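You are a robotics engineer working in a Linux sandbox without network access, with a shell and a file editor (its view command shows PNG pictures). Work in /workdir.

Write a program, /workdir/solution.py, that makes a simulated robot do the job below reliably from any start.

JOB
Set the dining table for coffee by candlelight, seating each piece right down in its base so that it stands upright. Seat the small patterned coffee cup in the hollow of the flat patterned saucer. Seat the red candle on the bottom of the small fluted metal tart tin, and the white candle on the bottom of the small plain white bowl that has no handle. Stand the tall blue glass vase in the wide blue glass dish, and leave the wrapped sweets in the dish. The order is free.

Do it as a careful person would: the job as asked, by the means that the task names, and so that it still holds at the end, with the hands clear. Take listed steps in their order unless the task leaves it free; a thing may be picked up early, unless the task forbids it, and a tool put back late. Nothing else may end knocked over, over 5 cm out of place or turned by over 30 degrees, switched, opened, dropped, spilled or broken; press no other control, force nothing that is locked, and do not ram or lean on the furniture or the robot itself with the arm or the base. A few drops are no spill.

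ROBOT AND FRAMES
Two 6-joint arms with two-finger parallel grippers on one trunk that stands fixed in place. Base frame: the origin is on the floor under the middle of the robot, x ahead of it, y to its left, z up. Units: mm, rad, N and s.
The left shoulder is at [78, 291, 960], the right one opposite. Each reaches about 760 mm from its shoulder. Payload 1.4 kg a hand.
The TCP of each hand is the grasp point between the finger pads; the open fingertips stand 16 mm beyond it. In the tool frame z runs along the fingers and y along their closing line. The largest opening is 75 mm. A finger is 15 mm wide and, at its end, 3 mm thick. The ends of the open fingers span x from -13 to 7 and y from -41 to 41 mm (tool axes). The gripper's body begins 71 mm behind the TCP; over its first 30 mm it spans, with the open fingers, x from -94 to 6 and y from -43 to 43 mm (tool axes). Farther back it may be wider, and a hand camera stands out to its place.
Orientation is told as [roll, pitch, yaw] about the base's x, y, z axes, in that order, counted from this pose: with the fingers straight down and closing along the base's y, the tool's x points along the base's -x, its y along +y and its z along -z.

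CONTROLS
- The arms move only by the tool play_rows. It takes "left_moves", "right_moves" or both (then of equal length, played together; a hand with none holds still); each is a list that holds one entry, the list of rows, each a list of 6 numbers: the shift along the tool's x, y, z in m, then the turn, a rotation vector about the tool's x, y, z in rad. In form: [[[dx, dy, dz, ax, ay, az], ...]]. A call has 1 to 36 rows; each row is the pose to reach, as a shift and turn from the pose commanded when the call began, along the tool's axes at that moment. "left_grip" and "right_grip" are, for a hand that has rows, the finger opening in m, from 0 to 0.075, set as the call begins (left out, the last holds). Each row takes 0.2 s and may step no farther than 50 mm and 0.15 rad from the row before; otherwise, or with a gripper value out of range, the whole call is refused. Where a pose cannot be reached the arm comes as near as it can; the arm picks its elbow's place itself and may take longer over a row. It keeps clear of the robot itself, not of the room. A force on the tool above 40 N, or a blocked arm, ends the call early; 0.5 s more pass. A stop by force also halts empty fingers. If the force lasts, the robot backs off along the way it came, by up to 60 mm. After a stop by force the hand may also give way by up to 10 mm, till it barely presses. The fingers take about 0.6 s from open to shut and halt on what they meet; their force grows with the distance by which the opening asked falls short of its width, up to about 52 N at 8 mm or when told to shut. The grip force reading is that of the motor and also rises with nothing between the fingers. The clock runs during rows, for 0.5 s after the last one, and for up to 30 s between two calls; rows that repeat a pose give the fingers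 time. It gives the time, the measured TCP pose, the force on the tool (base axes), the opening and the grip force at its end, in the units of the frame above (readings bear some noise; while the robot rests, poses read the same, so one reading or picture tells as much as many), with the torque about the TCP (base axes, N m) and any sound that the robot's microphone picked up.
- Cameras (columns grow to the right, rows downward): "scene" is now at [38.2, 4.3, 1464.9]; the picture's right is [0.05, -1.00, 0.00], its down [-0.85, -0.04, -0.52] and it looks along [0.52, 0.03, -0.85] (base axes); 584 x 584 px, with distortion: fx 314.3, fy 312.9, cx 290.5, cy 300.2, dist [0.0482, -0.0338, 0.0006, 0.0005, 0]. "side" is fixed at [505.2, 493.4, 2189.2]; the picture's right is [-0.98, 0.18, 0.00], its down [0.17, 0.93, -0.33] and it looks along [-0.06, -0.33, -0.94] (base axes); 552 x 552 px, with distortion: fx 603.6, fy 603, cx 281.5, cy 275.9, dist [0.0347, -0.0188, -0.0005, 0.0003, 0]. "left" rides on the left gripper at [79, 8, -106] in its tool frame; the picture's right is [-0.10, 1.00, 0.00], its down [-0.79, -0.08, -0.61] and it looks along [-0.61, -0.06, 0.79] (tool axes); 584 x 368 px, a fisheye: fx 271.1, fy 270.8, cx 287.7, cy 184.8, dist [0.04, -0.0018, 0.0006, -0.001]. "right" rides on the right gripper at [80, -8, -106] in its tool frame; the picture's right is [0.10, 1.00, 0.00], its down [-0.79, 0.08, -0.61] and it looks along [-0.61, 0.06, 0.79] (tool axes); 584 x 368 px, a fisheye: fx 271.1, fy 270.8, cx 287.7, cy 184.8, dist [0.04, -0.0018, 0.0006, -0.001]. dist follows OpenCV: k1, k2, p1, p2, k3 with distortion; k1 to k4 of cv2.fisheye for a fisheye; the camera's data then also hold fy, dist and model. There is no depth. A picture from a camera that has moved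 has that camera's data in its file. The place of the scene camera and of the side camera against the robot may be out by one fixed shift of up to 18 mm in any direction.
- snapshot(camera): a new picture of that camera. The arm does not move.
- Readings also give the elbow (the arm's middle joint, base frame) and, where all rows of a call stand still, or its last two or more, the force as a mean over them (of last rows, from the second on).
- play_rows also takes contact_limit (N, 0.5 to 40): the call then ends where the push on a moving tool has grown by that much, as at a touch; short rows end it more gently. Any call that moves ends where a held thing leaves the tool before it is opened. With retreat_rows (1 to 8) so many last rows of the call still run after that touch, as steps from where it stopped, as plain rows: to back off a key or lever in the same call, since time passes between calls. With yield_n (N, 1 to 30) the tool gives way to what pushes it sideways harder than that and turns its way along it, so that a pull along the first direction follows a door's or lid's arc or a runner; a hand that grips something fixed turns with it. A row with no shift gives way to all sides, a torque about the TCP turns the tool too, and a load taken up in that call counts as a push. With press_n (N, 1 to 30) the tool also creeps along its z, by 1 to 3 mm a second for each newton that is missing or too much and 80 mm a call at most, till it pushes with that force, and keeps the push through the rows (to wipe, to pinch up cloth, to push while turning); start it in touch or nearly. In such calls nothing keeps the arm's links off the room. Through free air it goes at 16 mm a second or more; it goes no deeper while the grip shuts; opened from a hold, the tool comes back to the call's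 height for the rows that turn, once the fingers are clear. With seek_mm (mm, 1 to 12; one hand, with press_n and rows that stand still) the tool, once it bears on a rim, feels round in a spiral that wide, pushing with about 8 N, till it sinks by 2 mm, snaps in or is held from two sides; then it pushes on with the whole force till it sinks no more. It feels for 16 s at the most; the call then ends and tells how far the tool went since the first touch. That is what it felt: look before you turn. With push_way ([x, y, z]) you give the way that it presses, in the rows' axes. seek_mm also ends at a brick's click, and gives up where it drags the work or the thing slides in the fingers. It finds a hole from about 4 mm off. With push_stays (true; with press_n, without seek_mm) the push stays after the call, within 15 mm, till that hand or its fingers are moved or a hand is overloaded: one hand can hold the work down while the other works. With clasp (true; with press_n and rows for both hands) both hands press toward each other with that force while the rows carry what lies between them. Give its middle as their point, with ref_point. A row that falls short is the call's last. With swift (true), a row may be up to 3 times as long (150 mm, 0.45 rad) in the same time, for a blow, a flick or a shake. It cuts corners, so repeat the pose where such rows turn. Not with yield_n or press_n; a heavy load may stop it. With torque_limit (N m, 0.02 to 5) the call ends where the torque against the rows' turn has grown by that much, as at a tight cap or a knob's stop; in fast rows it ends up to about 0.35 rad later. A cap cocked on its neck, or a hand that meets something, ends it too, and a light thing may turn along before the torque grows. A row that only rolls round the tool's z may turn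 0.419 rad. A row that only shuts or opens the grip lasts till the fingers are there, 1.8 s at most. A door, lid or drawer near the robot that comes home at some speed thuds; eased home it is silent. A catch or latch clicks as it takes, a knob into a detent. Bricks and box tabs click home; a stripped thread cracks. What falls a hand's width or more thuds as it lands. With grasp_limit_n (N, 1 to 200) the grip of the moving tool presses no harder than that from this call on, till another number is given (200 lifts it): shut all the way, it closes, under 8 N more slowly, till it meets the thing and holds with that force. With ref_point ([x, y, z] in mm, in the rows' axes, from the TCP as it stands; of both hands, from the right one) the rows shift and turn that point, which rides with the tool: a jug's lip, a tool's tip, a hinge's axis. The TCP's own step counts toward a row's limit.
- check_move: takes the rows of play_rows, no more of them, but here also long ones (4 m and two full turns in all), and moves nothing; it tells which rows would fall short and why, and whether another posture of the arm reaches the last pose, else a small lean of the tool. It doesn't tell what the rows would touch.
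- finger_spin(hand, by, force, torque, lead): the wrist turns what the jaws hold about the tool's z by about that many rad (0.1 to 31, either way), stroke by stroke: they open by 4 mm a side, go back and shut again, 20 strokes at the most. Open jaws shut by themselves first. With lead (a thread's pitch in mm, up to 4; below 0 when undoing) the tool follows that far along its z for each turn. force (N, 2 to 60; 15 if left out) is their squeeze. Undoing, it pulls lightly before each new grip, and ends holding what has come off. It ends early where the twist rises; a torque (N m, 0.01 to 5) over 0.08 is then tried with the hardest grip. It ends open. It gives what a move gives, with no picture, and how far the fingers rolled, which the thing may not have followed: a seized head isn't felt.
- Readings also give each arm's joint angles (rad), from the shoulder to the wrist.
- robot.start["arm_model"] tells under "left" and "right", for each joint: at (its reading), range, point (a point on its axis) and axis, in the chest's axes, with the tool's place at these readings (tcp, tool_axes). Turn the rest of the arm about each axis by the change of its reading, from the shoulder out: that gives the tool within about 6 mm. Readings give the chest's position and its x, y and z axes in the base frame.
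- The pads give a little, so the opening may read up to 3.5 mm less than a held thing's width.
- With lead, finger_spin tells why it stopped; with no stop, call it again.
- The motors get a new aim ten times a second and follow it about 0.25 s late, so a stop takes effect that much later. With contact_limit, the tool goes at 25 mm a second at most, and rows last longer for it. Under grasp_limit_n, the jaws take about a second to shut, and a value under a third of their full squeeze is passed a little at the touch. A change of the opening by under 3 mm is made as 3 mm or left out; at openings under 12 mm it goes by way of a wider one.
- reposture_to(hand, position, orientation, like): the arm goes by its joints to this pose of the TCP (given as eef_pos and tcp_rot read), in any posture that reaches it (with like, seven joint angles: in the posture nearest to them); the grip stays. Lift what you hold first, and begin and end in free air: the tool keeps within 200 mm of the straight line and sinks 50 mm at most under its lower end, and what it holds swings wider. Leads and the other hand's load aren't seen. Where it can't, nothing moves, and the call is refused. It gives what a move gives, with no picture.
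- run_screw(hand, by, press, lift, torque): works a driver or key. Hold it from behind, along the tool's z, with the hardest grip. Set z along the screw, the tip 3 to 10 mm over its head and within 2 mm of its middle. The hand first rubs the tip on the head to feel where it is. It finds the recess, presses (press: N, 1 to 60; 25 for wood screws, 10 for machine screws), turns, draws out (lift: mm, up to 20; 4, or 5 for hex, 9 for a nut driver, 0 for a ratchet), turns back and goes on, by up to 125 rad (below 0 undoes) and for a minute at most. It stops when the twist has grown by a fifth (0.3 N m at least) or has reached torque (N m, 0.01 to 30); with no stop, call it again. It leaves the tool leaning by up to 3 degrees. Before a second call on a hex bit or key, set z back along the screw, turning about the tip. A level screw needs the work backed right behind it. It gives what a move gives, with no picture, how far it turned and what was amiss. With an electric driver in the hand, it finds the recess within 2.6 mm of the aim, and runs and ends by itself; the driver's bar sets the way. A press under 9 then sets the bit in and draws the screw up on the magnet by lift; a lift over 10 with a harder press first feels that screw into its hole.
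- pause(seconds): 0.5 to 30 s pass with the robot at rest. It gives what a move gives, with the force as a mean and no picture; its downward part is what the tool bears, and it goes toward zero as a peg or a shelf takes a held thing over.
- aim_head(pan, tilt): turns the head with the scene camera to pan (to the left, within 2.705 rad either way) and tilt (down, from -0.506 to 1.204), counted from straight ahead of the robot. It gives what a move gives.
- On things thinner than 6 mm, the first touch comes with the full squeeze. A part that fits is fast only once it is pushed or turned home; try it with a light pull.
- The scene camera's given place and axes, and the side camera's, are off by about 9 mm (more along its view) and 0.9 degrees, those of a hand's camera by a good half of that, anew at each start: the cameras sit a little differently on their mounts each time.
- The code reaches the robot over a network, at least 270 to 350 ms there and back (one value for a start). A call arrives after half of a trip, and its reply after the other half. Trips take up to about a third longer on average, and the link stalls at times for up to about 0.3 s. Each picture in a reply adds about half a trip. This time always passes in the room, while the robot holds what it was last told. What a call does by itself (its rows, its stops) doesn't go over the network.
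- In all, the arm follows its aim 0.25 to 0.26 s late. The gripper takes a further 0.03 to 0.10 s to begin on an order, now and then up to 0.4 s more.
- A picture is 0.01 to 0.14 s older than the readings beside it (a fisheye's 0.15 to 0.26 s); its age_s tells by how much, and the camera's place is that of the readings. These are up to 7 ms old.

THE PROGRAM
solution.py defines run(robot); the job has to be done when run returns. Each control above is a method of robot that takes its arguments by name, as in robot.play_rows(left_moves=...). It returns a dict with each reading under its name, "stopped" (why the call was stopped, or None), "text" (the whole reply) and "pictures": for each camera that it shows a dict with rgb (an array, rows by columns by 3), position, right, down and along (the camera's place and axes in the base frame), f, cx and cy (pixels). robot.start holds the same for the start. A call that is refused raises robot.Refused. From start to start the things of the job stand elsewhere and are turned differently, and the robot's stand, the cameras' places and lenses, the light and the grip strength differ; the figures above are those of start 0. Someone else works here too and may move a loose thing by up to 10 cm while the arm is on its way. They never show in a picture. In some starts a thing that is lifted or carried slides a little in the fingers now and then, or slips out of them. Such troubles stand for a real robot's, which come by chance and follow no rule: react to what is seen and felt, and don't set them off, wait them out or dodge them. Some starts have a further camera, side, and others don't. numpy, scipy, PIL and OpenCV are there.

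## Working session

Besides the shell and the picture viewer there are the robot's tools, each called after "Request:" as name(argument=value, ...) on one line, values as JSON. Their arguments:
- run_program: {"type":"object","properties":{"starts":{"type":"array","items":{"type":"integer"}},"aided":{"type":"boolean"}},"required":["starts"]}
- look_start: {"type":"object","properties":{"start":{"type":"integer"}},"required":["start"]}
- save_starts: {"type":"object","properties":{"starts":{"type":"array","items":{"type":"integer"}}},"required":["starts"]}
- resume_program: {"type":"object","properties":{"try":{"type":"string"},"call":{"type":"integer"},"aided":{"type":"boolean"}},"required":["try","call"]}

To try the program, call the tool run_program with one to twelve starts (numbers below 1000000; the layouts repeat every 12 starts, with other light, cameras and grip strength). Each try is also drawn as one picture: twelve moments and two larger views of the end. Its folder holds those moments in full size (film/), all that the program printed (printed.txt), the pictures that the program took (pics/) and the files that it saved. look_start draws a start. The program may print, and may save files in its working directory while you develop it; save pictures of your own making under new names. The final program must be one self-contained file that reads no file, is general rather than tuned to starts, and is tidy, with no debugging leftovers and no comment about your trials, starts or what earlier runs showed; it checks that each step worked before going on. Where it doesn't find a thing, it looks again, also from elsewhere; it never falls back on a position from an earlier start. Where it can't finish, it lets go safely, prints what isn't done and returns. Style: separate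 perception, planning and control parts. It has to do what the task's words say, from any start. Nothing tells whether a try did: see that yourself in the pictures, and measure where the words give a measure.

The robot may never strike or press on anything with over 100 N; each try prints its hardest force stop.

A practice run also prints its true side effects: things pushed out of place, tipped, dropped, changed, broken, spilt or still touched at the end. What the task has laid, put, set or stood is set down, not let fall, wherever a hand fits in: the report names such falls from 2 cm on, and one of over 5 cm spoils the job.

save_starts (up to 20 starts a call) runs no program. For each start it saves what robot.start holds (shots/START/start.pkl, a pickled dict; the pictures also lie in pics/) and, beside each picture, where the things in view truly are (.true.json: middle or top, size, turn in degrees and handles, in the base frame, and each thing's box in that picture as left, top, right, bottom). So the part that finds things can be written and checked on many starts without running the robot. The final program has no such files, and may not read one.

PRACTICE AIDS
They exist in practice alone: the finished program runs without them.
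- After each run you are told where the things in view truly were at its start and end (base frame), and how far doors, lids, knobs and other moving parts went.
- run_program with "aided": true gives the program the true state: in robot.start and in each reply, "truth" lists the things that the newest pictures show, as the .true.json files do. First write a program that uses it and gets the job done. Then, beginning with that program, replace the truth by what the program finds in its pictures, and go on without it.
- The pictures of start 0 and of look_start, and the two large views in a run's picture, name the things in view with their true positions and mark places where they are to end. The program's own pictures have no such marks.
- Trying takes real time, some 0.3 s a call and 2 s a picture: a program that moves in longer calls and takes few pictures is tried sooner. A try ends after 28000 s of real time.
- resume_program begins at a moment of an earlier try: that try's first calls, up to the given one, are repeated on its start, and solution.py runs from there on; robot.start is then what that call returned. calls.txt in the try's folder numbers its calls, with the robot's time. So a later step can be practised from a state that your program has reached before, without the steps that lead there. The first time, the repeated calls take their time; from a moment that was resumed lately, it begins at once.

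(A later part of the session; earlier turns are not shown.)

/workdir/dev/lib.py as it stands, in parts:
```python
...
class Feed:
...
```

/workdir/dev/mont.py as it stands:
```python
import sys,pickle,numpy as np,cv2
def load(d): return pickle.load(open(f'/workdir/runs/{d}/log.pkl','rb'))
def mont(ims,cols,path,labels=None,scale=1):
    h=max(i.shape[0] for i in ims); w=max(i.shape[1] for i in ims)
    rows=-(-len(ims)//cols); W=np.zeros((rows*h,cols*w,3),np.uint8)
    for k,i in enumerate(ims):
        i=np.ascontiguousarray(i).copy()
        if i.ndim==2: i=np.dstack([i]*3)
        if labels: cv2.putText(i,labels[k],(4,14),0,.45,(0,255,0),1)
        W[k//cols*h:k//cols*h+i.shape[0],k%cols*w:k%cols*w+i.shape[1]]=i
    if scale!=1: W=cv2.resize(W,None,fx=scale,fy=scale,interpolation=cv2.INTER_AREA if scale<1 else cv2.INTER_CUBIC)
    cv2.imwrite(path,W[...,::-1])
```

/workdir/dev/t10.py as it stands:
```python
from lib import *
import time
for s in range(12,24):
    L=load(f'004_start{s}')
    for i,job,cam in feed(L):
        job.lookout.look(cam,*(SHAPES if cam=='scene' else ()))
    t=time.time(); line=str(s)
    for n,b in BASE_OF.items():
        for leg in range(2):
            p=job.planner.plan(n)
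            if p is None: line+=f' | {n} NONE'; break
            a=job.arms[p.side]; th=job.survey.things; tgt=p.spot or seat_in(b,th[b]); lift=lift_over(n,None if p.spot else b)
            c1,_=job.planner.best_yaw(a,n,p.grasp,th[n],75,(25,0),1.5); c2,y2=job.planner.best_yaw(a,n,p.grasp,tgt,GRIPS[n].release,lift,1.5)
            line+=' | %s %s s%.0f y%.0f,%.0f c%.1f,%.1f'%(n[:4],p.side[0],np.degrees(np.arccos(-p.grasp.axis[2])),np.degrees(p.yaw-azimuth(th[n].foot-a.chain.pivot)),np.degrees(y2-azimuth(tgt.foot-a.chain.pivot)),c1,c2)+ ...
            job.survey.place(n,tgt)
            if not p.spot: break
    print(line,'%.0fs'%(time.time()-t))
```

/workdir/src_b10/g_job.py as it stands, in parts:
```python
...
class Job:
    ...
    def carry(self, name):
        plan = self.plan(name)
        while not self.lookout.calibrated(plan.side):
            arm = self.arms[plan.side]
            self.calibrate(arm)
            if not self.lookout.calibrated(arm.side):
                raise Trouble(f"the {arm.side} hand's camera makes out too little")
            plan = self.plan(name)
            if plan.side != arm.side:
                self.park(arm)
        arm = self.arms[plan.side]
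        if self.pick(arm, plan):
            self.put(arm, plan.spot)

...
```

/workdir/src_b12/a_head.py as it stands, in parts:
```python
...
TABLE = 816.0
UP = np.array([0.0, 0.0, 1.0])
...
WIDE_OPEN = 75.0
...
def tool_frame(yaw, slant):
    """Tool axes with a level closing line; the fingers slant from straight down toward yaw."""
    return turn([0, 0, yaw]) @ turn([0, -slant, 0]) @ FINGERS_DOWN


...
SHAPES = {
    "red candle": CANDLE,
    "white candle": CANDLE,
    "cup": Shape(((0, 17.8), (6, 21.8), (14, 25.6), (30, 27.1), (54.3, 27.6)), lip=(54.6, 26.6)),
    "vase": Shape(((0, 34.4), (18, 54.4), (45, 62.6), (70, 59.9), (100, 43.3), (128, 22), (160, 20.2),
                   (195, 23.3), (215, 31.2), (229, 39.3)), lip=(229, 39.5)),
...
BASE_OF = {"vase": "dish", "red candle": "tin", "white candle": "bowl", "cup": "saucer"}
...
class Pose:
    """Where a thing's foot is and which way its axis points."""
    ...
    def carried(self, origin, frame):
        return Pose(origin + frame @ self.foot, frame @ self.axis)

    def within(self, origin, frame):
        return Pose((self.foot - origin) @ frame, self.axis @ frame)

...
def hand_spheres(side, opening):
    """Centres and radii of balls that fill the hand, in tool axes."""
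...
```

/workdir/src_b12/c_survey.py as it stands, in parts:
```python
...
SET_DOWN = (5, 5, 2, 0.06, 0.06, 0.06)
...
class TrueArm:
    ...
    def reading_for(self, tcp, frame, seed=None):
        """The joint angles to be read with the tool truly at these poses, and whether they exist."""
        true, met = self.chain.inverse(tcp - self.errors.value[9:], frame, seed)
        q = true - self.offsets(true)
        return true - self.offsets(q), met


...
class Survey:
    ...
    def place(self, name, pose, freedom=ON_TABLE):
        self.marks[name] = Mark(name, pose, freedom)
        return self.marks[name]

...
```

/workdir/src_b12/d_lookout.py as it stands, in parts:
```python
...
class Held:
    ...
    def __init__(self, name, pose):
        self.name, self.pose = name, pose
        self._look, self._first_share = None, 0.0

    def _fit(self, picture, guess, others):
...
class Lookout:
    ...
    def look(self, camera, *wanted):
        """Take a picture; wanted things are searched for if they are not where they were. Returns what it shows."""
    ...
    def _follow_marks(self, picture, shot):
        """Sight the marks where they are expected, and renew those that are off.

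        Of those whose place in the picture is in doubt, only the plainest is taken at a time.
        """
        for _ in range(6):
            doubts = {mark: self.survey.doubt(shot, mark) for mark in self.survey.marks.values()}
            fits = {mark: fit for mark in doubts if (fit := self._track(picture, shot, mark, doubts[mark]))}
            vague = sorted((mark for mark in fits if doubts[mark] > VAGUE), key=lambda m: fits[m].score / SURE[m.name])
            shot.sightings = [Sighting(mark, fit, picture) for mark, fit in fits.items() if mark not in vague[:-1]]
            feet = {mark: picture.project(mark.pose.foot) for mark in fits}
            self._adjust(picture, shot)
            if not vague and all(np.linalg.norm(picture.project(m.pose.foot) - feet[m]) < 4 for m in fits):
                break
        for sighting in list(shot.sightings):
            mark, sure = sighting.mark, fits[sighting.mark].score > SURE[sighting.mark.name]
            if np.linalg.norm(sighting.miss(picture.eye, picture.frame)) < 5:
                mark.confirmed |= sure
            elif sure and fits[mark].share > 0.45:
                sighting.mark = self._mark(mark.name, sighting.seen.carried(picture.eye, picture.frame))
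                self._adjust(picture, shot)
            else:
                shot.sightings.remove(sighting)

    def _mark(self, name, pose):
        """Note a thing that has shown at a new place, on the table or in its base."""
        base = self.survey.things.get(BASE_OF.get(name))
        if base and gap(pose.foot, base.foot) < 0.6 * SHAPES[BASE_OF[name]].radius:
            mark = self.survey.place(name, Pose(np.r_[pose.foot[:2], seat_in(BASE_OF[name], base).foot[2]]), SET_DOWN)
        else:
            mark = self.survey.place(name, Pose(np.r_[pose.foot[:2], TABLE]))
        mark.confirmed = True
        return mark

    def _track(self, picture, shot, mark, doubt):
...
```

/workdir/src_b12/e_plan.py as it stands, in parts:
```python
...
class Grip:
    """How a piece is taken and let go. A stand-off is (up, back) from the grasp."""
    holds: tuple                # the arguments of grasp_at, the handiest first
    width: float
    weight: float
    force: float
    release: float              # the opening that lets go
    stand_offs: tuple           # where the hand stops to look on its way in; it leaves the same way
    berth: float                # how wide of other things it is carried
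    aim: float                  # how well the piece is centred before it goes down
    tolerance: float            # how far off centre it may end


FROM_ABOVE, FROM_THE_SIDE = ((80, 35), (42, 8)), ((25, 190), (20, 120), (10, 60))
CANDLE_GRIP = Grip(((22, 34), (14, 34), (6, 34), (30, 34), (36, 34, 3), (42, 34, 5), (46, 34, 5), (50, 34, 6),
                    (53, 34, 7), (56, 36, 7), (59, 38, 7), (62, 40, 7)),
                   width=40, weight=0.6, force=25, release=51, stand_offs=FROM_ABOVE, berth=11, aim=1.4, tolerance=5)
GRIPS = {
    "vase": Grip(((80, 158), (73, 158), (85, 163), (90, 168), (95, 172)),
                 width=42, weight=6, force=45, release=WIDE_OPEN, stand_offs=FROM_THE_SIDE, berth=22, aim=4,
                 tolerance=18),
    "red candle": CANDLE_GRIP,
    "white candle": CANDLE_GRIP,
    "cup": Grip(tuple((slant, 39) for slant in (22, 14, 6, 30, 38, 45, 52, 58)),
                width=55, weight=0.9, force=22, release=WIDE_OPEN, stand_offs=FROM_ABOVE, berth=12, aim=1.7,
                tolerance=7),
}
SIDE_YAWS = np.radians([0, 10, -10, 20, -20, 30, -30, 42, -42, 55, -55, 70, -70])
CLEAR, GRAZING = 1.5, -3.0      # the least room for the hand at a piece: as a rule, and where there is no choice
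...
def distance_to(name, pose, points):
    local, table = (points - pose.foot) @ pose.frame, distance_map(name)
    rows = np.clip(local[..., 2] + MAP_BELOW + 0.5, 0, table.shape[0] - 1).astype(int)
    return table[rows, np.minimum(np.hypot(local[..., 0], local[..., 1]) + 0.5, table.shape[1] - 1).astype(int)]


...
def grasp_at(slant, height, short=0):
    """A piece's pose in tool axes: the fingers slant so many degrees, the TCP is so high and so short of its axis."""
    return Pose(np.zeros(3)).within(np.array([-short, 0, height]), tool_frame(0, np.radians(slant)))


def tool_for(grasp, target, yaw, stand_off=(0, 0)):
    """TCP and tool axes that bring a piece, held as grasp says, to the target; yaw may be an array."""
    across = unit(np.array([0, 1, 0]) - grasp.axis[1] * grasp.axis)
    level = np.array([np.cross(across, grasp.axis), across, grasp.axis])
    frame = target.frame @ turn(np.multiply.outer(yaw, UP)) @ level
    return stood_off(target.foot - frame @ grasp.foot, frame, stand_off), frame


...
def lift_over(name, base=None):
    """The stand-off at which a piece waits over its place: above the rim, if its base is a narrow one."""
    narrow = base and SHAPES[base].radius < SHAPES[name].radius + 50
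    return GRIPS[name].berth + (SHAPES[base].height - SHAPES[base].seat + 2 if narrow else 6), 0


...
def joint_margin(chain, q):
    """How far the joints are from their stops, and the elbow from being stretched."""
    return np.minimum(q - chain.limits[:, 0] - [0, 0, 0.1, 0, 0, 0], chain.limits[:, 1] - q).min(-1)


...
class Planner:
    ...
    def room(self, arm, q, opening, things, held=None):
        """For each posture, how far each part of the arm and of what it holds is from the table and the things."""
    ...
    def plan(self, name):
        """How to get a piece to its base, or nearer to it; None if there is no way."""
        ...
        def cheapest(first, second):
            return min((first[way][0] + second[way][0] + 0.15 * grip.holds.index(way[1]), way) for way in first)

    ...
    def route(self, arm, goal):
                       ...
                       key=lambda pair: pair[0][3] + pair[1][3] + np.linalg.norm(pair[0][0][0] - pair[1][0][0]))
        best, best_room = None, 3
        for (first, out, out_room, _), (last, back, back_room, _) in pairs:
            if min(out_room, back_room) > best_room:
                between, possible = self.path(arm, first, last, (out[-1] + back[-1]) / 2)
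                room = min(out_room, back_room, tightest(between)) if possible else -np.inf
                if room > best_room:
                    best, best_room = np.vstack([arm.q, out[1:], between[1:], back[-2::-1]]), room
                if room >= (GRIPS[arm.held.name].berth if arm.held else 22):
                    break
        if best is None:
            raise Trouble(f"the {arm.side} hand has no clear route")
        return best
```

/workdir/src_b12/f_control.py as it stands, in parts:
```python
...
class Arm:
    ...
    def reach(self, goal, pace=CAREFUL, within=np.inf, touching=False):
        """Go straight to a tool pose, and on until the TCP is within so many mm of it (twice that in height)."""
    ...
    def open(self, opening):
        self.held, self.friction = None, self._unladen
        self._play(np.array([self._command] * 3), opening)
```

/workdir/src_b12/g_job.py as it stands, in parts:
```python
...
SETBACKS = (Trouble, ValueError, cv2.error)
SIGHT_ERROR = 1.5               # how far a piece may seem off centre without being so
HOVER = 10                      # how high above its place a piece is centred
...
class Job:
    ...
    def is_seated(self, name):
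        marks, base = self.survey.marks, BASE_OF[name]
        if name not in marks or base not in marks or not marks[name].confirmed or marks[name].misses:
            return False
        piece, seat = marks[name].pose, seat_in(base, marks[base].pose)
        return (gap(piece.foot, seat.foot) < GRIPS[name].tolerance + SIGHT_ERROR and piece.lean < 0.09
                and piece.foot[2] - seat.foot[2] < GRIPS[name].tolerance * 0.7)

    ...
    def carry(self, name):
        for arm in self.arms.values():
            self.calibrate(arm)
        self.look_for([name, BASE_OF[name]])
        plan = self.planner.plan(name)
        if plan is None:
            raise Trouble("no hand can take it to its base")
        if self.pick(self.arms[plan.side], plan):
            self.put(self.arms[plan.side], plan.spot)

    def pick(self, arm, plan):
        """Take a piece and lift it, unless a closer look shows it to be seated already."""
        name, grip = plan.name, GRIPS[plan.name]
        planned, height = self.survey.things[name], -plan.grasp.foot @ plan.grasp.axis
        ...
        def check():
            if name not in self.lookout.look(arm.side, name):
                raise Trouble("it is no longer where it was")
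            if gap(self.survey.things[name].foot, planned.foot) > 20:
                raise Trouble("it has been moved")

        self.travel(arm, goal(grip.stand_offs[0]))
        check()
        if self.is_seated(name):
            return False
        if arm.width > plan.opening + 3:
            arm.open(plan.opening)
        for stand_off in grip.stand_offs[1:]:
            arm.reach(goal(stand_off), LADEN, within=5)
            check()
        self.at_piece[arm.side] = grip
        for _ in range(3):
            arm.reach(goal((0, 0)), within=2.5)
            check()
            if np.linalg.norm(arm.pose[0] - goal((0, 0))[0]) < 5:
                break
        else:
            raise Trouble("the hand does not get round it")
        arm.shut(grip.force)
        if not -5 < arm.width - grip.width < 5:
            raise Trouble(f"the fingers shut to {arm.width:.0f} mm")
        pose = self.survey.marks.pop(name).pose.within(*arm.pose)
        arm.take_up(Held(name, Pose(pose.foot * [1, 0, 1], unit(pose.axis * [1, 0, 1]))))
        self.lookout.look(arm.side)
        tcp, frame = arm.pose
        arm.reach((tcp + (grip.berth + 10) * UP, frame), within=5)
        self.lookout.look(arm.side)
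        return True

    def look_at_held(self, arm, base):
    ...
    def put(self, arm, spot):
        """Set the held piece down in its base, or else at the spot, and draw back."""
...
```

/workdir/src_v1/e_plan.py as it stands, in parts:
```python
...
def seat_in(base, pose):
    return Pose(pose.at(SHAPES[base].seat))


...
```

```bash
cd /workdir/dev; export OMP_NUM_THREADS=1; SRC=src_b12 python3 replay.py 012_start53 66 99 2>&1 | cut -c1-200; echo; SRC=src_b12 python3 replay.py 012_start48 66 93 72 74 80 82 86 92 2>&1 | cut -c1-200
```

```text
red candle: it has been moved
66 l  to[ 240.  480. 1030.] err[0.5 1.7 0.3] w74.4 F[ 0. -0.  1.]
67 look s Dbcrstvw 
68 r  to[ 563. -472.  932.] err[-1.3  1.3  1.9] w75.0 F[-8.  2.  1.]
69 look r Dbvw whit[ 606.1 -468.3  816.2] 
70 r  to[ 591. -469.  894.] err[ 1.5  0.8 -1.4] w75.0 F[-5.  2.  0.]
71 look r Dbw whit[ 606.1 -468.   816.2] 
72 r  to[ 599. -468.  852.] err[-5.8  1.6 -7.5] w75.0 F[ 0. -0.  3.]
73 r  to[ 599. -468.  852.] err[ 3.2 -2.9  6.2] w75.0 F[ 7. -2. -3.]
74 r  to[ 599. -468.  852.] err[ 1.4 -0.1  1.2] w75.0 F[ 2. -1.  2.]
75 look r Dbsw whit[ 605.3 -467.6  816.3] 
77 look r Dbs held[ 604.3 -465.7  816.8] l0.4 in[27.2 -0.  24. ] | TRUE  candle [595, -464, 839] t0
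78 r  to[ 599. -466.  874.] err[ 0.6  0.  -1. ] w39.0 F[ 2. -2. -4.]
79 look r Dbs held[ 604.4 -466.4  835.6] l0.3 in[27.2 -0.  24. ] | TRUE  candle [595, -464, 857] t0
80 r  to[ 742. -302.  901.] err[-2.7 -1.7 -1.6] w38.8 F[-10.  -0.  -0.]
81 look r D bowl[ 748.4 -301.6  815.9] held[ 742.3 -299.6  844.7] l0.4 in[41.9 -0.  33.8] | TRUE  candle [735, -304, 869] t1 nds cup [774, -254, 835] t0
82 look s Dbcrstv bowl[ 785.4 -255.2  816. ] held[ 742.2 -299.7  844.7] l0.4 in[41.9 -0.  33.8] | TRUE nds cup [775, -254, 835] t0
white candle: its place is out of reach
83 r  to[ 735. -320.  887.] err[1.1 0.1 1.9] w38.8 F[11. -1. -2.]
84 look r b held[ 741.4 -321.8  835.3] l0.4 in[41.9 -0.  33.8] | TRUE  candle [733, -320, 858] t1
85 r  to[ 735. -320.  880.] err[-0.7  1.1 -3. ] w38.8 F[-2.  1.  1.]
86 look r Db held[ 738.4 -316.6  824. ] l0.2 in[41.9 -0.  33.8] | TRUE  candle [731, -321, 847] t1
87 r T to[ 735. -320.  864.] err[ 1.8 -0.7  6. ] w38.8 F[7. 0. 1.]
88 look r b held[ 742.4 -318.6  815.7] l0.8 in[41.9 -0.  33.8] | TRUE  candle [735, -321, 839] t2
91 r  to[ 729. -317.  912.] err[ 1.9 -0.1 -1.5] w50.8 F[ 3.  0. -3.]
92 look r bw whit[ 742.6 -318.7  815.9] | TRUE  candle [735, -321, 839] t0
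93 r  to[ 702. -317.  950.] err[2.1 1.3 4.3] w50.8 F[ 7. -1.  0.]
94 look r Dbw whit[ 743.2 -320.5  816. ] 
96 r  to[ 240. -480. 1030.] err[-1.6  0.1  5.1] w74.8 F[-3.  2. -5.]
97 look s Dbcrstvw 
white candle: no hand can take it to its base
98 look s Dbcrstvw 
99 r  to[ 432. -282.  935.] err[-3.8  0.2 -6.2] w74.8 F[-4. -1. -2.]
end

66 r  to[ 517. -379.  892.] err[-1.4  0.4 -0.8] w75.0 F[-4.  0.  0.]
67 look r bsw whit[ 523.4 -381.6  815.8] 
68 r  to[ 523. -382.  850.] err[-4.7  2.9 -5.8] w75.0 F[ 2. -1.  2.]
69 r  to[ 523. -382.  850.] err[ 0.1 -0.  -0.1] w75.0 F[ 3. -1.  1.]
70 look r bsw whit[ 523.3 -381.2  815.8] 
72 look r bs held[ 523.1 -381.1  816.1] l0.0 in[16.8 -0.  28.6] 
73 r  to[ 524. -381.  870.] err[ 1.5 -0.2  0.3] w38.8 F[ 1.  0. -4.]
74 look r bs held[ 524.7 -381.2  823.2] l0.3 in[23.8 -0.  40.7] | TRUE  candle [520, -375, 846] t1
75 r  to[ 632. -346.  912.] err[-42.1   7.4   1.8] w0.0 F[ 0. -1. -0.]
white candle: it has slipped out of the fingers
77 r  to[ 582. -338.  956.] err[ 0.   0.2 -3.3] w51.3 F[ 1. -1. -3.]
78 r  to[ 555. -336.  994.] err[-0.   0.3  1.6] w51.3 F[ 3. -1. -1.]
80 r  to[ 240. -480. 1030.] err[ 0.2 -0.6  3.4] w75.0 F[ 3. -3.  2.]
81 look s Dbcrstv | TRUE  candle [537, -371, 836] t90  saucer [489, -279, 825] t0
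83 look s Dbcrstv 
86 look s Dbcrstv 
88 l  to[ 390.  300. 1000.] err[ 0.6 -0.3  0.7] w75.0 F[-5.  1. -2.]
89 look l Dbcrtvw whit[ 622.4 -344.1  825.4] l6.0 
90 l  to[ 240.  480. 1030.] err[-1.2 -1.2 -1.7] w75.0 F[ 1. -1. -1.]
91 r  to[ 589. -351.  939.] err[-2.7  2.6 -7.1] w75.0 F[-8.  1. -2.]
92 look r Dbsv whit[ 622.3 -344.4  825.4] l5.6 
white candle: it is no longer where it was
93 r  to[ 240. -480. 1030.] err[-1.  -3.7  3.8] w75.0 F[-1.  4. -4.]
end
```

View /workdir/view/a.png

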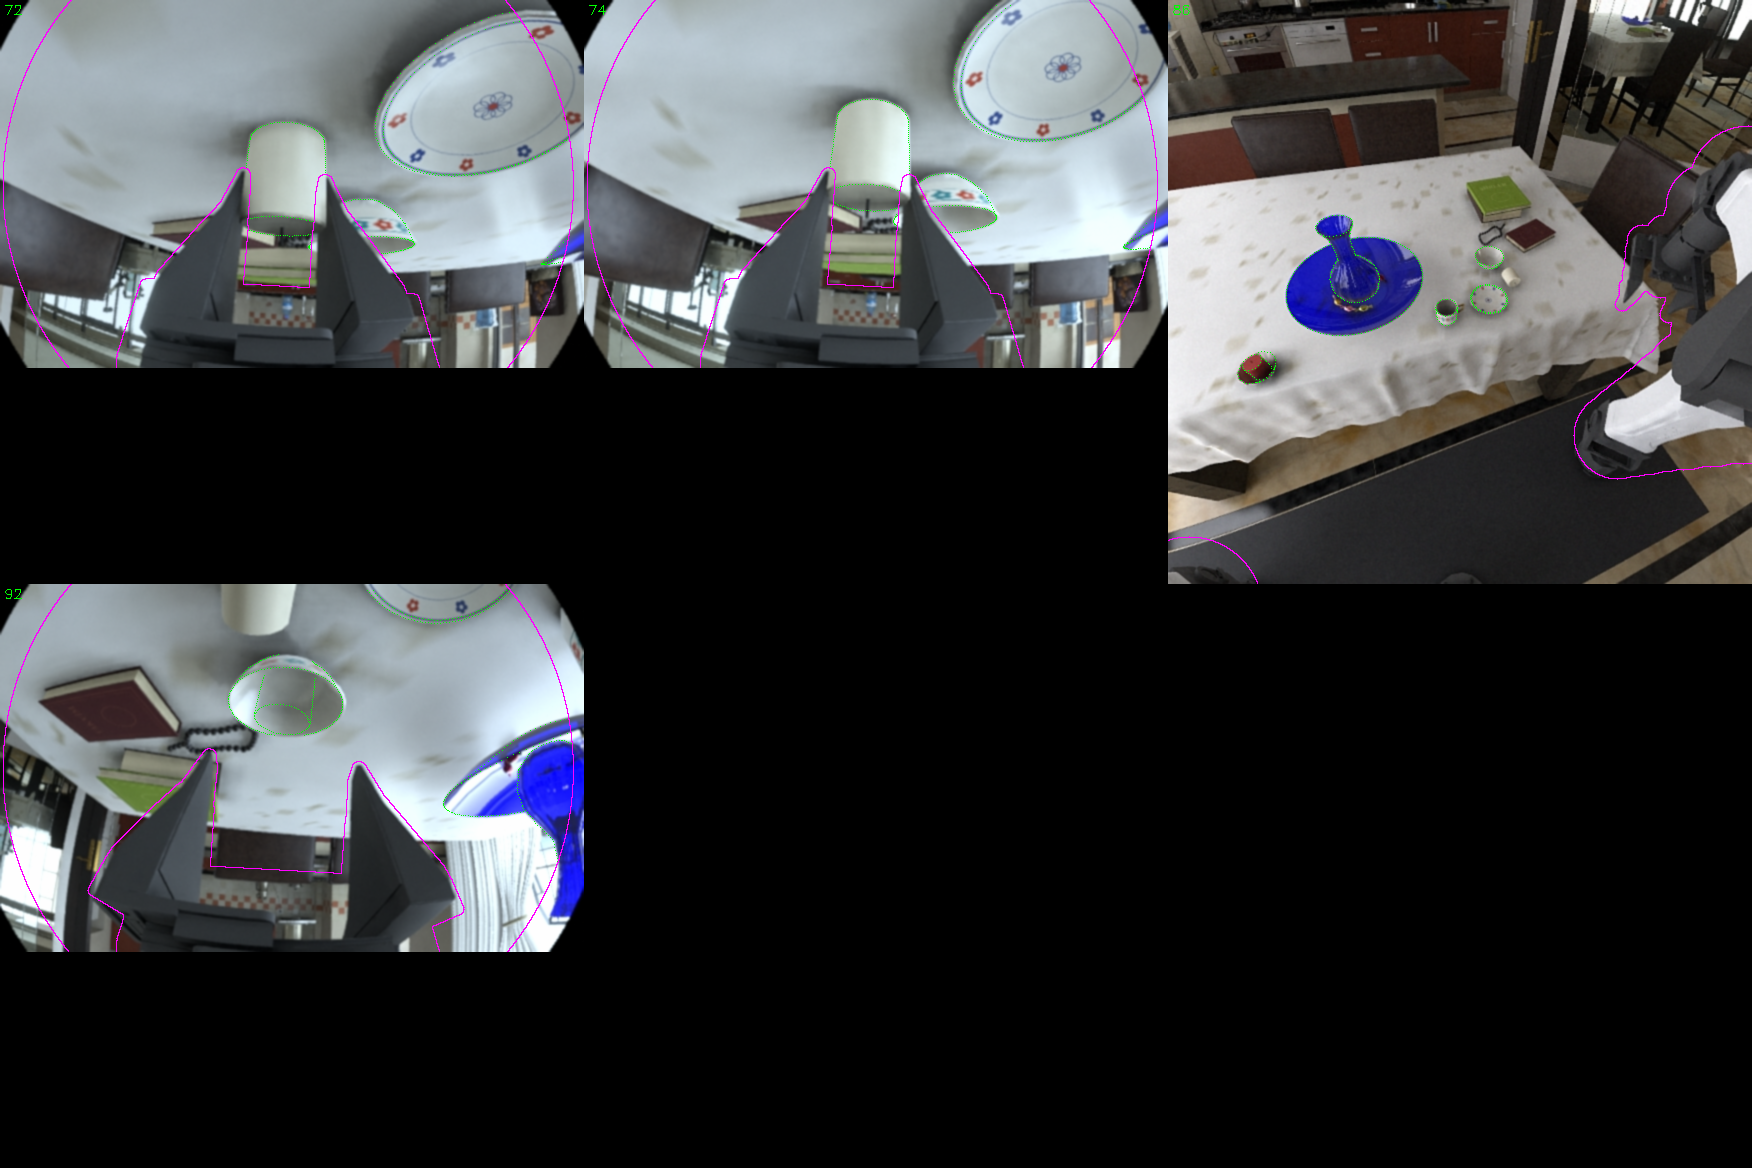

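```bash
cd /workdir/dev; export OMP_NUM_THREADS=1; cat > t27.py <<'E'
from lib import *
L=load('012_start48'); f=Feed(L); job=Job(f); arm=job.arms['right']; pl=job.planner
print(np.degrees(arm.chain.limits).round().tolist())
def ok(tcp,frame,op=75):
    q,met=arm.true.reading_for(tcp,frame)
    m=np.where(met,joint_margin(arm.chain,q),-1)
    return (m>.03)&(pl.room(arm,q,op,{}).min(-1)>1.5)
yaws=np.radians(np.arange(-120,121,30)); sl=np.arange(-60,61,5)
for h in (27,38):
  print('TCP height',h,': range of slant for yaw',np.degrees(yaws))
  for r in (360,420,480,540,600,660):
    row=[]
    for y in yaws:
        fr=np.array([tool_frame(y,np.radians(s)) for s in sl]); t=np.tile([60+r,-300,TABLE+h],(len(sl),1)).astype(float)
        g=ok(t,fr)&ok(t+60*UP,fr)
        row.append('%3d..%3d'%(sl[g].min(),sl[g].max()) if g.any() else '    -   ')
    print(r,' | '.join(row))
E
python3 t27.py
```

```text
[[-148.0, 173.0], [-88.0, 118.0], [17.0, 175.0], [-88.0, 88.0], [2.0, 178.0], [-118.0, 118.0]]
TCP height 27 : range of slant for yaw [-120.  -90.  -60.  -30.    0.   30.   60.   90.  120.]
360 -40..  5 | -40.. 50 | -25.. 55 | -15.. 55 | -10.. 55 | -15.. 55 | -25.. 55 | -40.. 50 | -40..  5
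420 -40..  0 | -40.. 50 | -10.. 55 |  -5.. 55 |   0.. 55 |  -5.. 55 | -10.. 55 | -40.. 50 | -40..  0
480 -40..  0 | -25.. 25 |   5.. 55 |  10.. 55 |  10.. 55 |  10.. 55 |   5.. 55 | -25.. 25 | -40..  0
540 -40..-10 |     -    |  30.. 55 |  25.. 55 |  20.. 55 |  25.. 55 |  35.. 55 |     -    | -40..-10
600     -    |     -    |     -    |  40.. 55 |  35.. 55 |  40.. 55 |     -    |     -    |     -   
660     -    |     -    |     -    |  55.. 55 |  50.. 55 |  55.. 55 |     -    |     -    |     -   
TCP height 38 : range of slant for yaw [-120.  -90.  -60.  -30.    0.   30.   60.   90.  120.]
360 -50..  5 | -50.. 50 | -25.. 60 | -10.. 60 | -10.. 60 | -10.. 60 | -25.. 60 | -50.. 50 | -50..  5
420 -50..  0 | -50.. 50 | -10.. 60 |   0.. 60 |   0.. 60 |   0.. 60 | -10.. 60 | -50.. 50 | -50..  0
480 -50..  0 | -10.. 15 |  10.. 60 |  10.. 60 |  10.. 60 |  10.. 60 |  10.. 60 | -10.. 15 | -50..  0
540 -50..-15 |     -    |  35.. 60 |  25.. 60 |  25.. 60 |  25.. 60 |  35.. 60 |     -    | -50..-15
600 -50..-45 |     -    |  60.. 60 |  40.. 60 |  35.. 60 |  40.. 60 |  60.. 60 |     -    | -50..-45
660     -    |     -    |     -    |  55.. 60 |  50.. 60 |  55.. 60 |     -    |     -    |     -   
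```

```bash
cd /workdir; python3 - <<'E'
def sub(f,a,b):
    s=open(f).read(); assert s.count(a)==1,(f,a,s.count(a)); open(f,'w').write(s.replace(a,b))
f='src/e_plan.py'
s=open(f).read(); i=s.index('    berth: float'); j=s.index('SIDE_YAWS =')
s=s[:i]+'''    aim: float                  # how well the piece is centred before it goes down
    tolerance: float            # how far off centre it may end


FROM_ABOVE, FROM_THE_SIDE = ((80, 35), (44, 8)), ((25, 190), (20, 120), (10, 60))
CANDLE_GRIP = Grip(((22, 31), (14, 31), (6, 31), (30, 31, 2), (36, 31, 4), (42, 31, 5), (46, 31, 5), (50, 31, 6),
                    (53, 32, 7), (56, 35, 7), (59, 38, 7), (62, 40, 7)),
                   width=40, weight=0.6, force=25, release=51, stand_offs=FROM_ABOVE, aim=1.4, tolerance=5)
GRIPS = {
    "vase": Grip(((80, 158), (73, 158), (85, 163), (90, 168), (95, 172)),
                 width=42, weight=6, force=45, release=WIDE_OPEN, stand_offs=FROM_THE_SIDE, aim=4, tolerance=18),
    "red candle": CANDLE_GRIP,
    "white candle": CANDLE_GRIP,
    "cup": Grip(((22, 37), (14, 37), (6, 37), (30, 37, 2), (38, 37, 4), (45, 37, 5), (52, 37, 6), (58, 39, 6)),
                width=55, weight=0.9, force=22, release=WIDE_OPEN, stand_offs=FROM_ABOVE, aim=1.7, tolerance=7),
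}
BERTH = 24                      # how wide of all things a hand travels; it also allows for a piece sliding down in it
'''+s[j:]
open(f,'w').write(s)
sub(f,'''    return GRIPS[name].berth + (SHAPES[base].height - SHAPES[base].seat + 2 if narrow else 6), 0
''','''    return BERTH + (SHAPES[base].height - SHAPES[base].seat if narrow else 4), 0
''')
sub(f,'''                if room >= (GRIPS[arm.held.name].berth if arm.held else 22):
''','''                if room >= BERTH:
''')
f='src/d_lookout.py'
sub(f,'''        self._look, self._first_share = None, 0.0
''','''        self._taken, self._look, self._first_share = pose, None, 0.0

    @property
    def slide(self):
        """How far the piece has slid down in the fingers."""
        return (self._taken.foot - self.pose.foot) @ self.pose.axis
''')
sub(f,'''                sighting.mark = self._mark(mark.name, sighting.seen.carried(picture.eye, picture.frame))
''','''                sighting.mark = self._mark(mark.name, sighting.seen.carried(picture.eye, picture.frame))
                sighting.mark.confirmed = True
''')
sub(f,'''            mark = self.survey.place(name, Pose(np.r_[pose.foot[:2], seat_in(BASE_OF[name], base).foot[2]]), SET_DOWN)
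        else:
            mark = self.survey.place(name, Pose(np.r_[pose.foot[:2], TABLE]))
        mark.confirmed = True
        return mark
''','''            return self.survey.place(name, Pose(np.r_[pose.foot[:2], seat_in(BASE_OF[name], base).foot[2]]), SET_DOWN)
        return self.survey.place(name, Pose(np.r_[pose.foot[:2], TABLE]))
''')
f='src/g_job.py'
sub(f,'''SIGHT_ERROR =''','''LOOSE = 9                       # a piece that slides this far as it is lifted is set back and taken anew
SIGHT_ERROR =''')
sub(f,'''        if self.pick(self.arms[plan.side], plan):
            self.put(self.arms[plan.side], plan.spot)

    def pick(self, arm, plan):
        """Take a piece and lift it, unless a closer look shows it to be seated already."""
''','''        arm = self.arms[plan.side]
        if stood := self.pick(arm, plan):
            loose = arm.held.slide > LOOSE and stood.foot[2] < TABLE + 2
            self.put(arm, Pose(stood.foot) if loose else plan.spot)

    def pick(self, arm, plan):
        """Take a piece and lift it; returns where it stood, or None if a closer look shows it seated already."""
''')
sub(f,'''        if self.is_seated(name):
            return False
''','''        if self.is_seated(name):
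            return None
''')
sub(f,'''        pose = self.survey.marks.pop(name).pose.within(*arm.pose)
''','''        stood = self.survey.marks.pop(name).pose
        pose = stood.within(*arm.pose)
''')
sub(f,'''        arm.reach((tcp + (grip.berth + 10) * UP, frame), within=5)
        self.lookout.look(arm.side)
        return True
''','''        arm.reach((tcp + lift_over(name)[0] * UP, frame), within=5)
        self.lookout.look(arm.side)
        return stood
''')
E
grep -n berth src/*.py; cd dev; export OMP_NUM_THREADS=1; python3 t10.py
```

```text
12 | vase l s85 y-10,0 c1.5,1.4 | red  l s56 y-10,0 c1.2,4.9 | whit r s30 y-10,0 c0.9,5.1 | cup r s22 y42,0 c2.9,2.4 3s
13 | vase l s85 y0,0 c1.4,1.4 | red  l s56 y0,0 c1.0,4.9 | whit r s36 y0,-20 c0.8,5.4 | cup r s22 y-30,0 c2.7,2.4 3s
14 | vase l s85 y10,0 c1.5,1.4 | red  l s56 y0,0 c1.0,4.9 | whit r s30 y0,0 c0.8,4.9 | cup r s22 y0,0 c2.4,2.4 3s
15 | vase l s85 y0,20 c1.4,1.6 spot [500.   0.] | vase r s90 y-20,0 c1.6,1.7 | red  l s56 y0,0 c1.0,4.9 | whit r s36 y0,10 c0.8,5.3 | cup r s22 y0,0 c2.4,2.4 7s
16 | vase l s85 y10,0 c1.4,1.4 | red  l s56 y0,0 c1.0,4.9 | whit r s59 y0,0 c1.5,4.7 | cup r s22 y-10,0 c2.4,2.4 2s
17 | vase l s85 y0,0 c1.4,1.4 | red  l s56 y0,0 c1.0,4.9 | whit r s56 y20,0 c1.1,5.0 | cup r s22 y0,0 c2.4,2.4 3s
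18 | vase l s85 y0,0 c1.4,1.4 | red  l s56 y0,0 c1.0,4.9 | whit r s46 y0,0 c0.7,5.4 | cup r s22 y30,0 c2.8,2.4 3s
19 | vase l s85 y10,0 c1.5,1.4 | red  l s56 y30,0 c1.6,4.9 | whit r s56 y0,0 c1.0,4.9 | cup r s22 y42,0 c2.9,2.4 3s
20 | vase l s85 y0,0 c1.4,1.4 | red  l s56 y0,0 c1.0,4.9 | whit r s36 y0,0 c0.8,5.3 | cup r s22 y0,0 c2.4,2.4 3s
21 | vase l s85 y10,0 c1.5,1.4 | red  l s56 y30,0 c1.5,4.9 | whit r s56 y0,0 c1.0,5.1 | cup r s22 y0,0 c2.4,2.4 2s
22 | vase l s85 y10,0 c1.5,1.4 | red  l s56 y-20,0 c1.3,4.9 | whit r s42 y0,0 c0.7,5.3 | cup r s22 y42,0 c2.9,2.4 3s
23 | vase l s85 y0,0 c1.4,1.4 | red  l s56 y10,0 c1.2,4.9 | whit r s42 y0,0 c0.7,5.3 | cup r s22 y42,0 c2.9,2.4 2s
```

```bash
cd /workdir/dev; export OMP_NUM_THREADS=1; cat > t28.py <<'E'
from lib import *
for base in ('tin','bowl'):
  for op in (51,49):
    print(base,op)
    for s,sh in ((6,0),(14,0),(22,0),(30,2),(36,4),(42,5),(46,5),(50,6),(53,7),(56,7),(59,7)):
        row=[]
        for h in (28,30,31,32,33,34,36):
            tcp,fr=tool_for(grasp_at(s,h,sh),Pose(SHAPES[base].seat*UP),0.)
            c,r=hand_spheres('left',op); p=c@fr.T+tcp
            d=distance_to(base,Pose(np.zeros(3)),p)-r
            row.append('%4.1f/%3.0f'%(d.min(),(p[:,2]-r).min()-SHAPES[base].seat))
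        if op==51 or s in(22,46): print('  s%2d'%s,' '.join(row))
E
python3 t28.py
```

```text
tin 51
  s 6 -0.1/ 10  0.7/ 12  1.3/ 13  1.7/ 14  2.1/ 15  2.7/ 16  3.9/ 18
  s14 -0.1/ 10  0.7/ 12  1.3/ 13  1.7/ 14  2.1/ 15  2.7/ 16  3.9/ 18
  s22 -0.5/ 10  0.5/ 12  0.7/ 13  1.3/ 14  1.7/ 15  2.1/ 16  3.5/ 18
  s30 -0.5/ 10  0.5/ 12  0.7/ 13  1.3/ 14  1.7/ 15  2.1/ 16  3.5/ 18
  s36 -0.1/ 10  0.7/ 12  1.3/ 13  1.7/ 14  2.1/ 15  2.7/ 16  3.9/ 18
  s42 -0.1/ 11  0.7/ 13  1.3/ 14  1.7/ 15  2.1/ 16  2.7/ 17  3.9/ 19
  s46  0.5/ 11  1.3/ 13  1.7/ 14  2.1/ 15  2.7/ 16  3.5/ 17  4.3/ 19
  s50  0.5/ 12  1.3/ 14  1.7/ 15  2.1/ 16  2.7/ 17  3.5/ 18  4.3/ 20
  s53  0.7/ 10  1.7/ 12  2.1/ 13  2.7/ 14  3.5/ 15  3.9/ 16  4.8/ 18
  s56  0.7/  3  1.7/  5  2.1/  6  2.7/  7  3.5/  8  3.9/  9  4.8/ 11
  s59  0.7/ -5  1.7/ -3  2.1/ -2  2.7/ -1  3.5/ -0  3.9/  1  4.8/  3
tin 49
  s22  0.5/ 10  1.3/ 12  1.7/ 13  2.1/ 14  2.6/ 15  3.0/ 16  4.2/ 18
  s46  1.3/ 11  2.1/ 13  2.6/ 14  3.0/ 15  3.5/ 16  4.2/ 17  5.2/ 19
bowl 51
  s 6  4.2/ 10  5.2/ 12  5.6/ 13  5.8/ 14  6.1/ 15  6.6/ 16  7.0/ 18
  s14  4.2/ 10  5.2/ 12  5.6/ 13  5.8/ 14  6.1/ 15  6.6/ 16  7.0/ 18
  s22  3.5/ 10  4.8/ 12  5.2/ 13  5.6/ 14  5.8/ 15  6.1/ 16  6.7/ 18
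  s30  3.5/ 10  4.8/ 12  5.2/ 13  5.6/ 14  5.8/ 15  6.1/ 16  6.7/ 18
  s36  4.2/ 10  4.8/ 12  5.2/ 13  5.6/ 14  5.8/ 15  6.1/ 16  6.7/ 18
  s42  3.9/ 11  4.6/ 13  4.8/ 14  5.2/ 15  5.7/ 16  6.1/ 17  6.7/ 19
  s46  3.9/ 11  4.6/ 13  4.8/ 14  5.2/ 15  5.7/ 16  6.1/ 17  7.1/ 19
  s50  2.6/ 12  3.5/ 14  4.2/ 15  4.9/ 16  5.6/ 17  6.1/ 18  7.1/ 20
  s53  2.6/ 10  3.5/ 12  4.2/ 13  4.9/ 14  5.6/ 15  6.1/ 16  7.0/ 18
  s56  1.7/  3  3.0/  5  3.5/  6  4.2/  7  4.9/  8  5.6/  9  7.1/ 11
  s59  0.7/ -5  2.6/ -3  3.5/ -2  4.2/ -1  4.9/ -0  5.6/  1  6.6/  3
bowl 49
  s22  4.2/ 10  5.6/ 12  6.1/ 13  6.6/ 14  6.7/ 15  7.0/ 16  7.7/ 18
  s46  4.8/ 11  5.6/ 13  5.8/ 14  6.1/ 15  6.6/ 16  7.0/ 17  7.9/ 19
```

```bash
cd /workdir; python3 - <<'E'
f='src/e_plan.py'
s=open(f).read(); i=s.index('FROM_ABOVE, FROM_THE_SIDE ='); j=s.index('BERTH = 24')
s=s[:i]+'''def holds_from_above(height):
    """Holds at that height; the more the fingers slant, the nearer their tips they pinch, and the higher they stay."""
    slants = ((22, 0), (14, 0), (6, 0), (30, 2), (36, 4), (42, 5), (46, 5), (50, 6), (53, 7), (56, 7), (59, 7), (62, 7))
    return tuple((slant, max(height, slant - 21.5), short) for slant, short in slants)


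FROM_ABOVE, FROM_THE_SIDE = ((80, 35), (44, 8)), ((25, 190), (20, 120), (10, 60))
GRIPS = {
    "vase": Grip(((80, 158), (73, 158), (85, 163), (90, 168), (95, 172)), FROM_THE_SIDE,
                 width=42, weight=6, force=45, release=WIDE_OPEN, aim=4, tolerance=18),
    "red candle": Grip(holds_from_above(34), FROM_ABOVE, width=40, weight=0.6, force=25, release=51, aim=1.4, tolerance=5),
    "white candle": Grip(holds_from_above(30), FROM_ABOVE, width=40, weight=0.6, force=25, release=51, aim=1.4, tolerance=5),
    "cup": Grip(holds_from_above(37), FROM_ABOVE, width=55, weight=0.9, force=22, release=WIDE_OPEN, aim=1.7, tolerance=7),
}
'''+s[j:]
s=s.replace('''    stand_offs: tuple           # where the hand stops to look on its way in; it leaves the same way
''','').replace('''the handiest first
''','''the handiest first
    stand_offs: tuple           # where the hand stops to look on its way in; it leaves the same way
''').replace('''how far off centre it may end


''','''how far off centre it may end


''')
s=s.replace('''FROM_ABOVE, width=40, weight=0.6, force=25, release=51, aim=1.4, tolerance=5),
    "white''','''FROM_ABOVE,
                       width=40, weight=0.6, force=25, release=51, aim=1.4, tolerance=5),
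    "white''').replace('''FROM_ABOVE, width=40''','''FROM_ABOVE,
                         width=40''').replace('''FROM_ABOVE, width=55''','''FROM_ABOVE,
                width=55''')
open(f,'w').write(s)
E
sed -n 1,45p src/e_plan.py; cd dev; export OMP_NUM_THREADS=1; python3 t10.py
```

```text
# ======================================================================================
# Planning
# ======================================================================================

@dataclass(frozen=True)
class Grip:
    """How a piece is taken and let go. A stand-off is (up, back) from the grasp."""
    holds: tuple                # the arguments of grasp_at, the handiest first
    stand_offs: tuple           # where the hand stops to look on its way in; it leaves the same way
    width: float
    weight: float
    force: float
    release: float              # the opening that lets go
    aim: float                  # how well the piece is centred before it goes down
    tolerance: float            # how far off centre it may end


def holds_from_above(height):
    """Holds at that height; the more the fingers slant, the nearer their tips they pinch, and the higher they stay."""
    slants = ((22, 0), (14, 0), (6, 0), (30, 2), (36, 4), (42, 5), (46, 5), (50, 6), (53, 7), (56, 7), (59, 7), (62, 7))
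    return tuple((slant, max(height, slant - 21.5), short) for slant, short in slants)


FROM_ABOVE, FROM_THE_SIDE = ((80, 35), (44, 8)), ((25, 190), (20, 120), (10, 60))
GRIPS = {
    "vase": Grip(((80, 158), (73, 158), (85, 163), (90, 168), (95, 172)), FROM_THE_SIDE,
                 width=42, weight=6, force=45, release=WIDE_OPEN, aim=4, tolerance=18),
    "red candle": Grip(holds_from_above(34), FROM_ABOVE,
                       width=40, weight=0.6, force=25, release=51, aim=1.4, tolerance=5),
    "white candle": Grip(holds_from_above(30), FROM_ABOVE,
                         width=40, weight=0.6, force=25, release=51, aim=1.4, tolerance=5),
    "cup": Grip(holds_from_above(37), FROM_ABOVE,
                width=55, weight=0.9, force=22, release=WIDE_OPEN, aim=1.7, tolerance=7),
}
BERTH = 24                      # how wide of all things a hand travels; it also allows for a piece sliding down in it
SIDE_YAWS = np.radians([0, 10, -10, 20, -20, 30, -30, 42, -42, 55, -55, 70, -70])
CLEAR, GRAZING = 1.5, -3.0      # the least room for the hand at a piece: as a rule, and where there is no choice
EASY_REACH = 752                # from the axis of an arm's first joint
MAP_BELOW = 150                 # a distance map begins this far below the thing's foot


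@lru_cache
def distance_map(name):
12 | vase l s85 y-10,0 c1.5,1.4 | red  l s22 y0,0 c0.7,5.3 | whit r s30 y-10,0 c1.0,5.2 | cup r s22 y42,0 c2.9,2.4 3s
13 | vase l s85 y0,0 c1.4,1.4 | red  l s22 y0,0 c0.7,5.3 | whit r s36 y0,-20 c0.8,5.7 | cup r s22 y-30,0 c2.7,2.4 3s
14 | vase l s85 y10,0 c1.5,1.4 | red  l s22 y0,0 c0.7,5.3 | whit r s30 y0,0 c0.9,5.1 | cup r s22 y0,0 c2.4,2.4 3s
15 | vase l s85 y0,20 c1.4,1.6 spot [500.   0.] | vase r s90 y-20,0 c1.6,1.7 | red  l s22 y0,0 c0.7,5.3 | whit r s36 y0,10 c0.8,5.5 | cup r s22 y0,0 c2.4,2.4 8s
16 | vase l s85 y10,0 c1.4,1.4 | red  l s22 y0,0 c0.7,5.3 | whit r s59 y0,0 c1.6,4.8 | cup r s22 y-10,0 c2.4,2.4 3s
17 | vase l s85 y0,0 c1.4,1.4 | red  l s22 y0,0 c0.7,5.3 | whit r s56 y20,0 c1.2,5.1 | cup r s22 y0,0 c2.4,2.4 3s
18 | vase l s85 y0,0 c1.4,1.4 | red  l s30 y0,0 c0.7,5.1 | whit r s46 y0,0 c0.8,5.7 | cup r s22 y30,0 c2.8,2.4 3s
19 | vase l s85 y10,0 c1.5,1.4 | red  l s22 y20,0 c0.9,5.3 | whit r s56 y0,0 c1.0,5.0 | cup r s22 y42,0 c2.9,2.4 3s
20 | vase l s85 y0,0 c1.4,1.4 | red  l s22 y0,0 c0.8,5.3 | whit r s36 y0,0 c0.8,5.5 | cup r s22 y0,0 c2.4,2.4 3s
21 | vase l s85 y10,0 c1.5,1.4 | red  l s22 y10,0 c0.8,5.3 | whit r s56 y0,0 c1.1,5.3 | cup r s22 y0,0 c2.4,2.4 3s
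22 | vase l s85 y10,0 c1.5,1.4 | red  l s22 y10,0 c0.9,5.3 | whit r s36 y0,0 c0.8,5.7 | cup r s22 y42,0 c2.9,2.4 3s
23 | vase l s85 y0,0 c1.4,1.4 | red  l s22 y0,0 c0.7,5.3 | whit r s42 y0,0 c0.8,5.6 | cup r s22 y42,0 c2.9,2.4 3s
```

```bash
cd /workdir; sed -i 's/0.15 \* grip.holds.index/0.25 * grip.holds.index/; s/((80, 158), (73, 158), (85, 163), (90, 168), (95, 172))/((85, 163), (80, 158), (90, 168), (73, 158), (95, 172))/' src/e_plan.py; cd dev; OMP_NUM_THREADS=1 python3 t10.py | sed 's/ y[-0-9,]* c[0-9.,]*//g'; cd ..; dev/build.sh dev; rm -rf src_b13; cp -r src src_b13
```

```text
12 | vase l s85 | red  l s22 | whit r s30 | cup r s22 3s
13 | vase l s85 | red  l s22 | whit r s36 | cup r s22 3s
14 | vase l s85 | red  l s22 | whit r s30 | cup r s22 3s
15 | vase l s85 spot [500.   0.] | vase r s85inf | red  l s22 | whit r s36 | cup r s22 8s
16 | vase l s85 | red  l s22 | whit r s59 | cup r s22 3s
17 | vase l s85 | red  l s22 | whit r s56 | cup r s22 3s
18 | vase l s85 | red  l s30 | whit r s46 | cup r s22 3s
19 | vase l s85 | red  l s22 | whit r s56 | cup r s22 3s
20 | vase l s85 | red  l s22 | whit r s36 | cup r s22 3s
21 | vase l s85 | red  l s22 | whit r s56 | cup r s22 3s
22 | vase l s85 | red  l s22 | whit r s36 | cup r s22 3s
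23 | vase l s85 | red  l s22 | whit r s36 | cup r s22 3s
1918 solution.py
```

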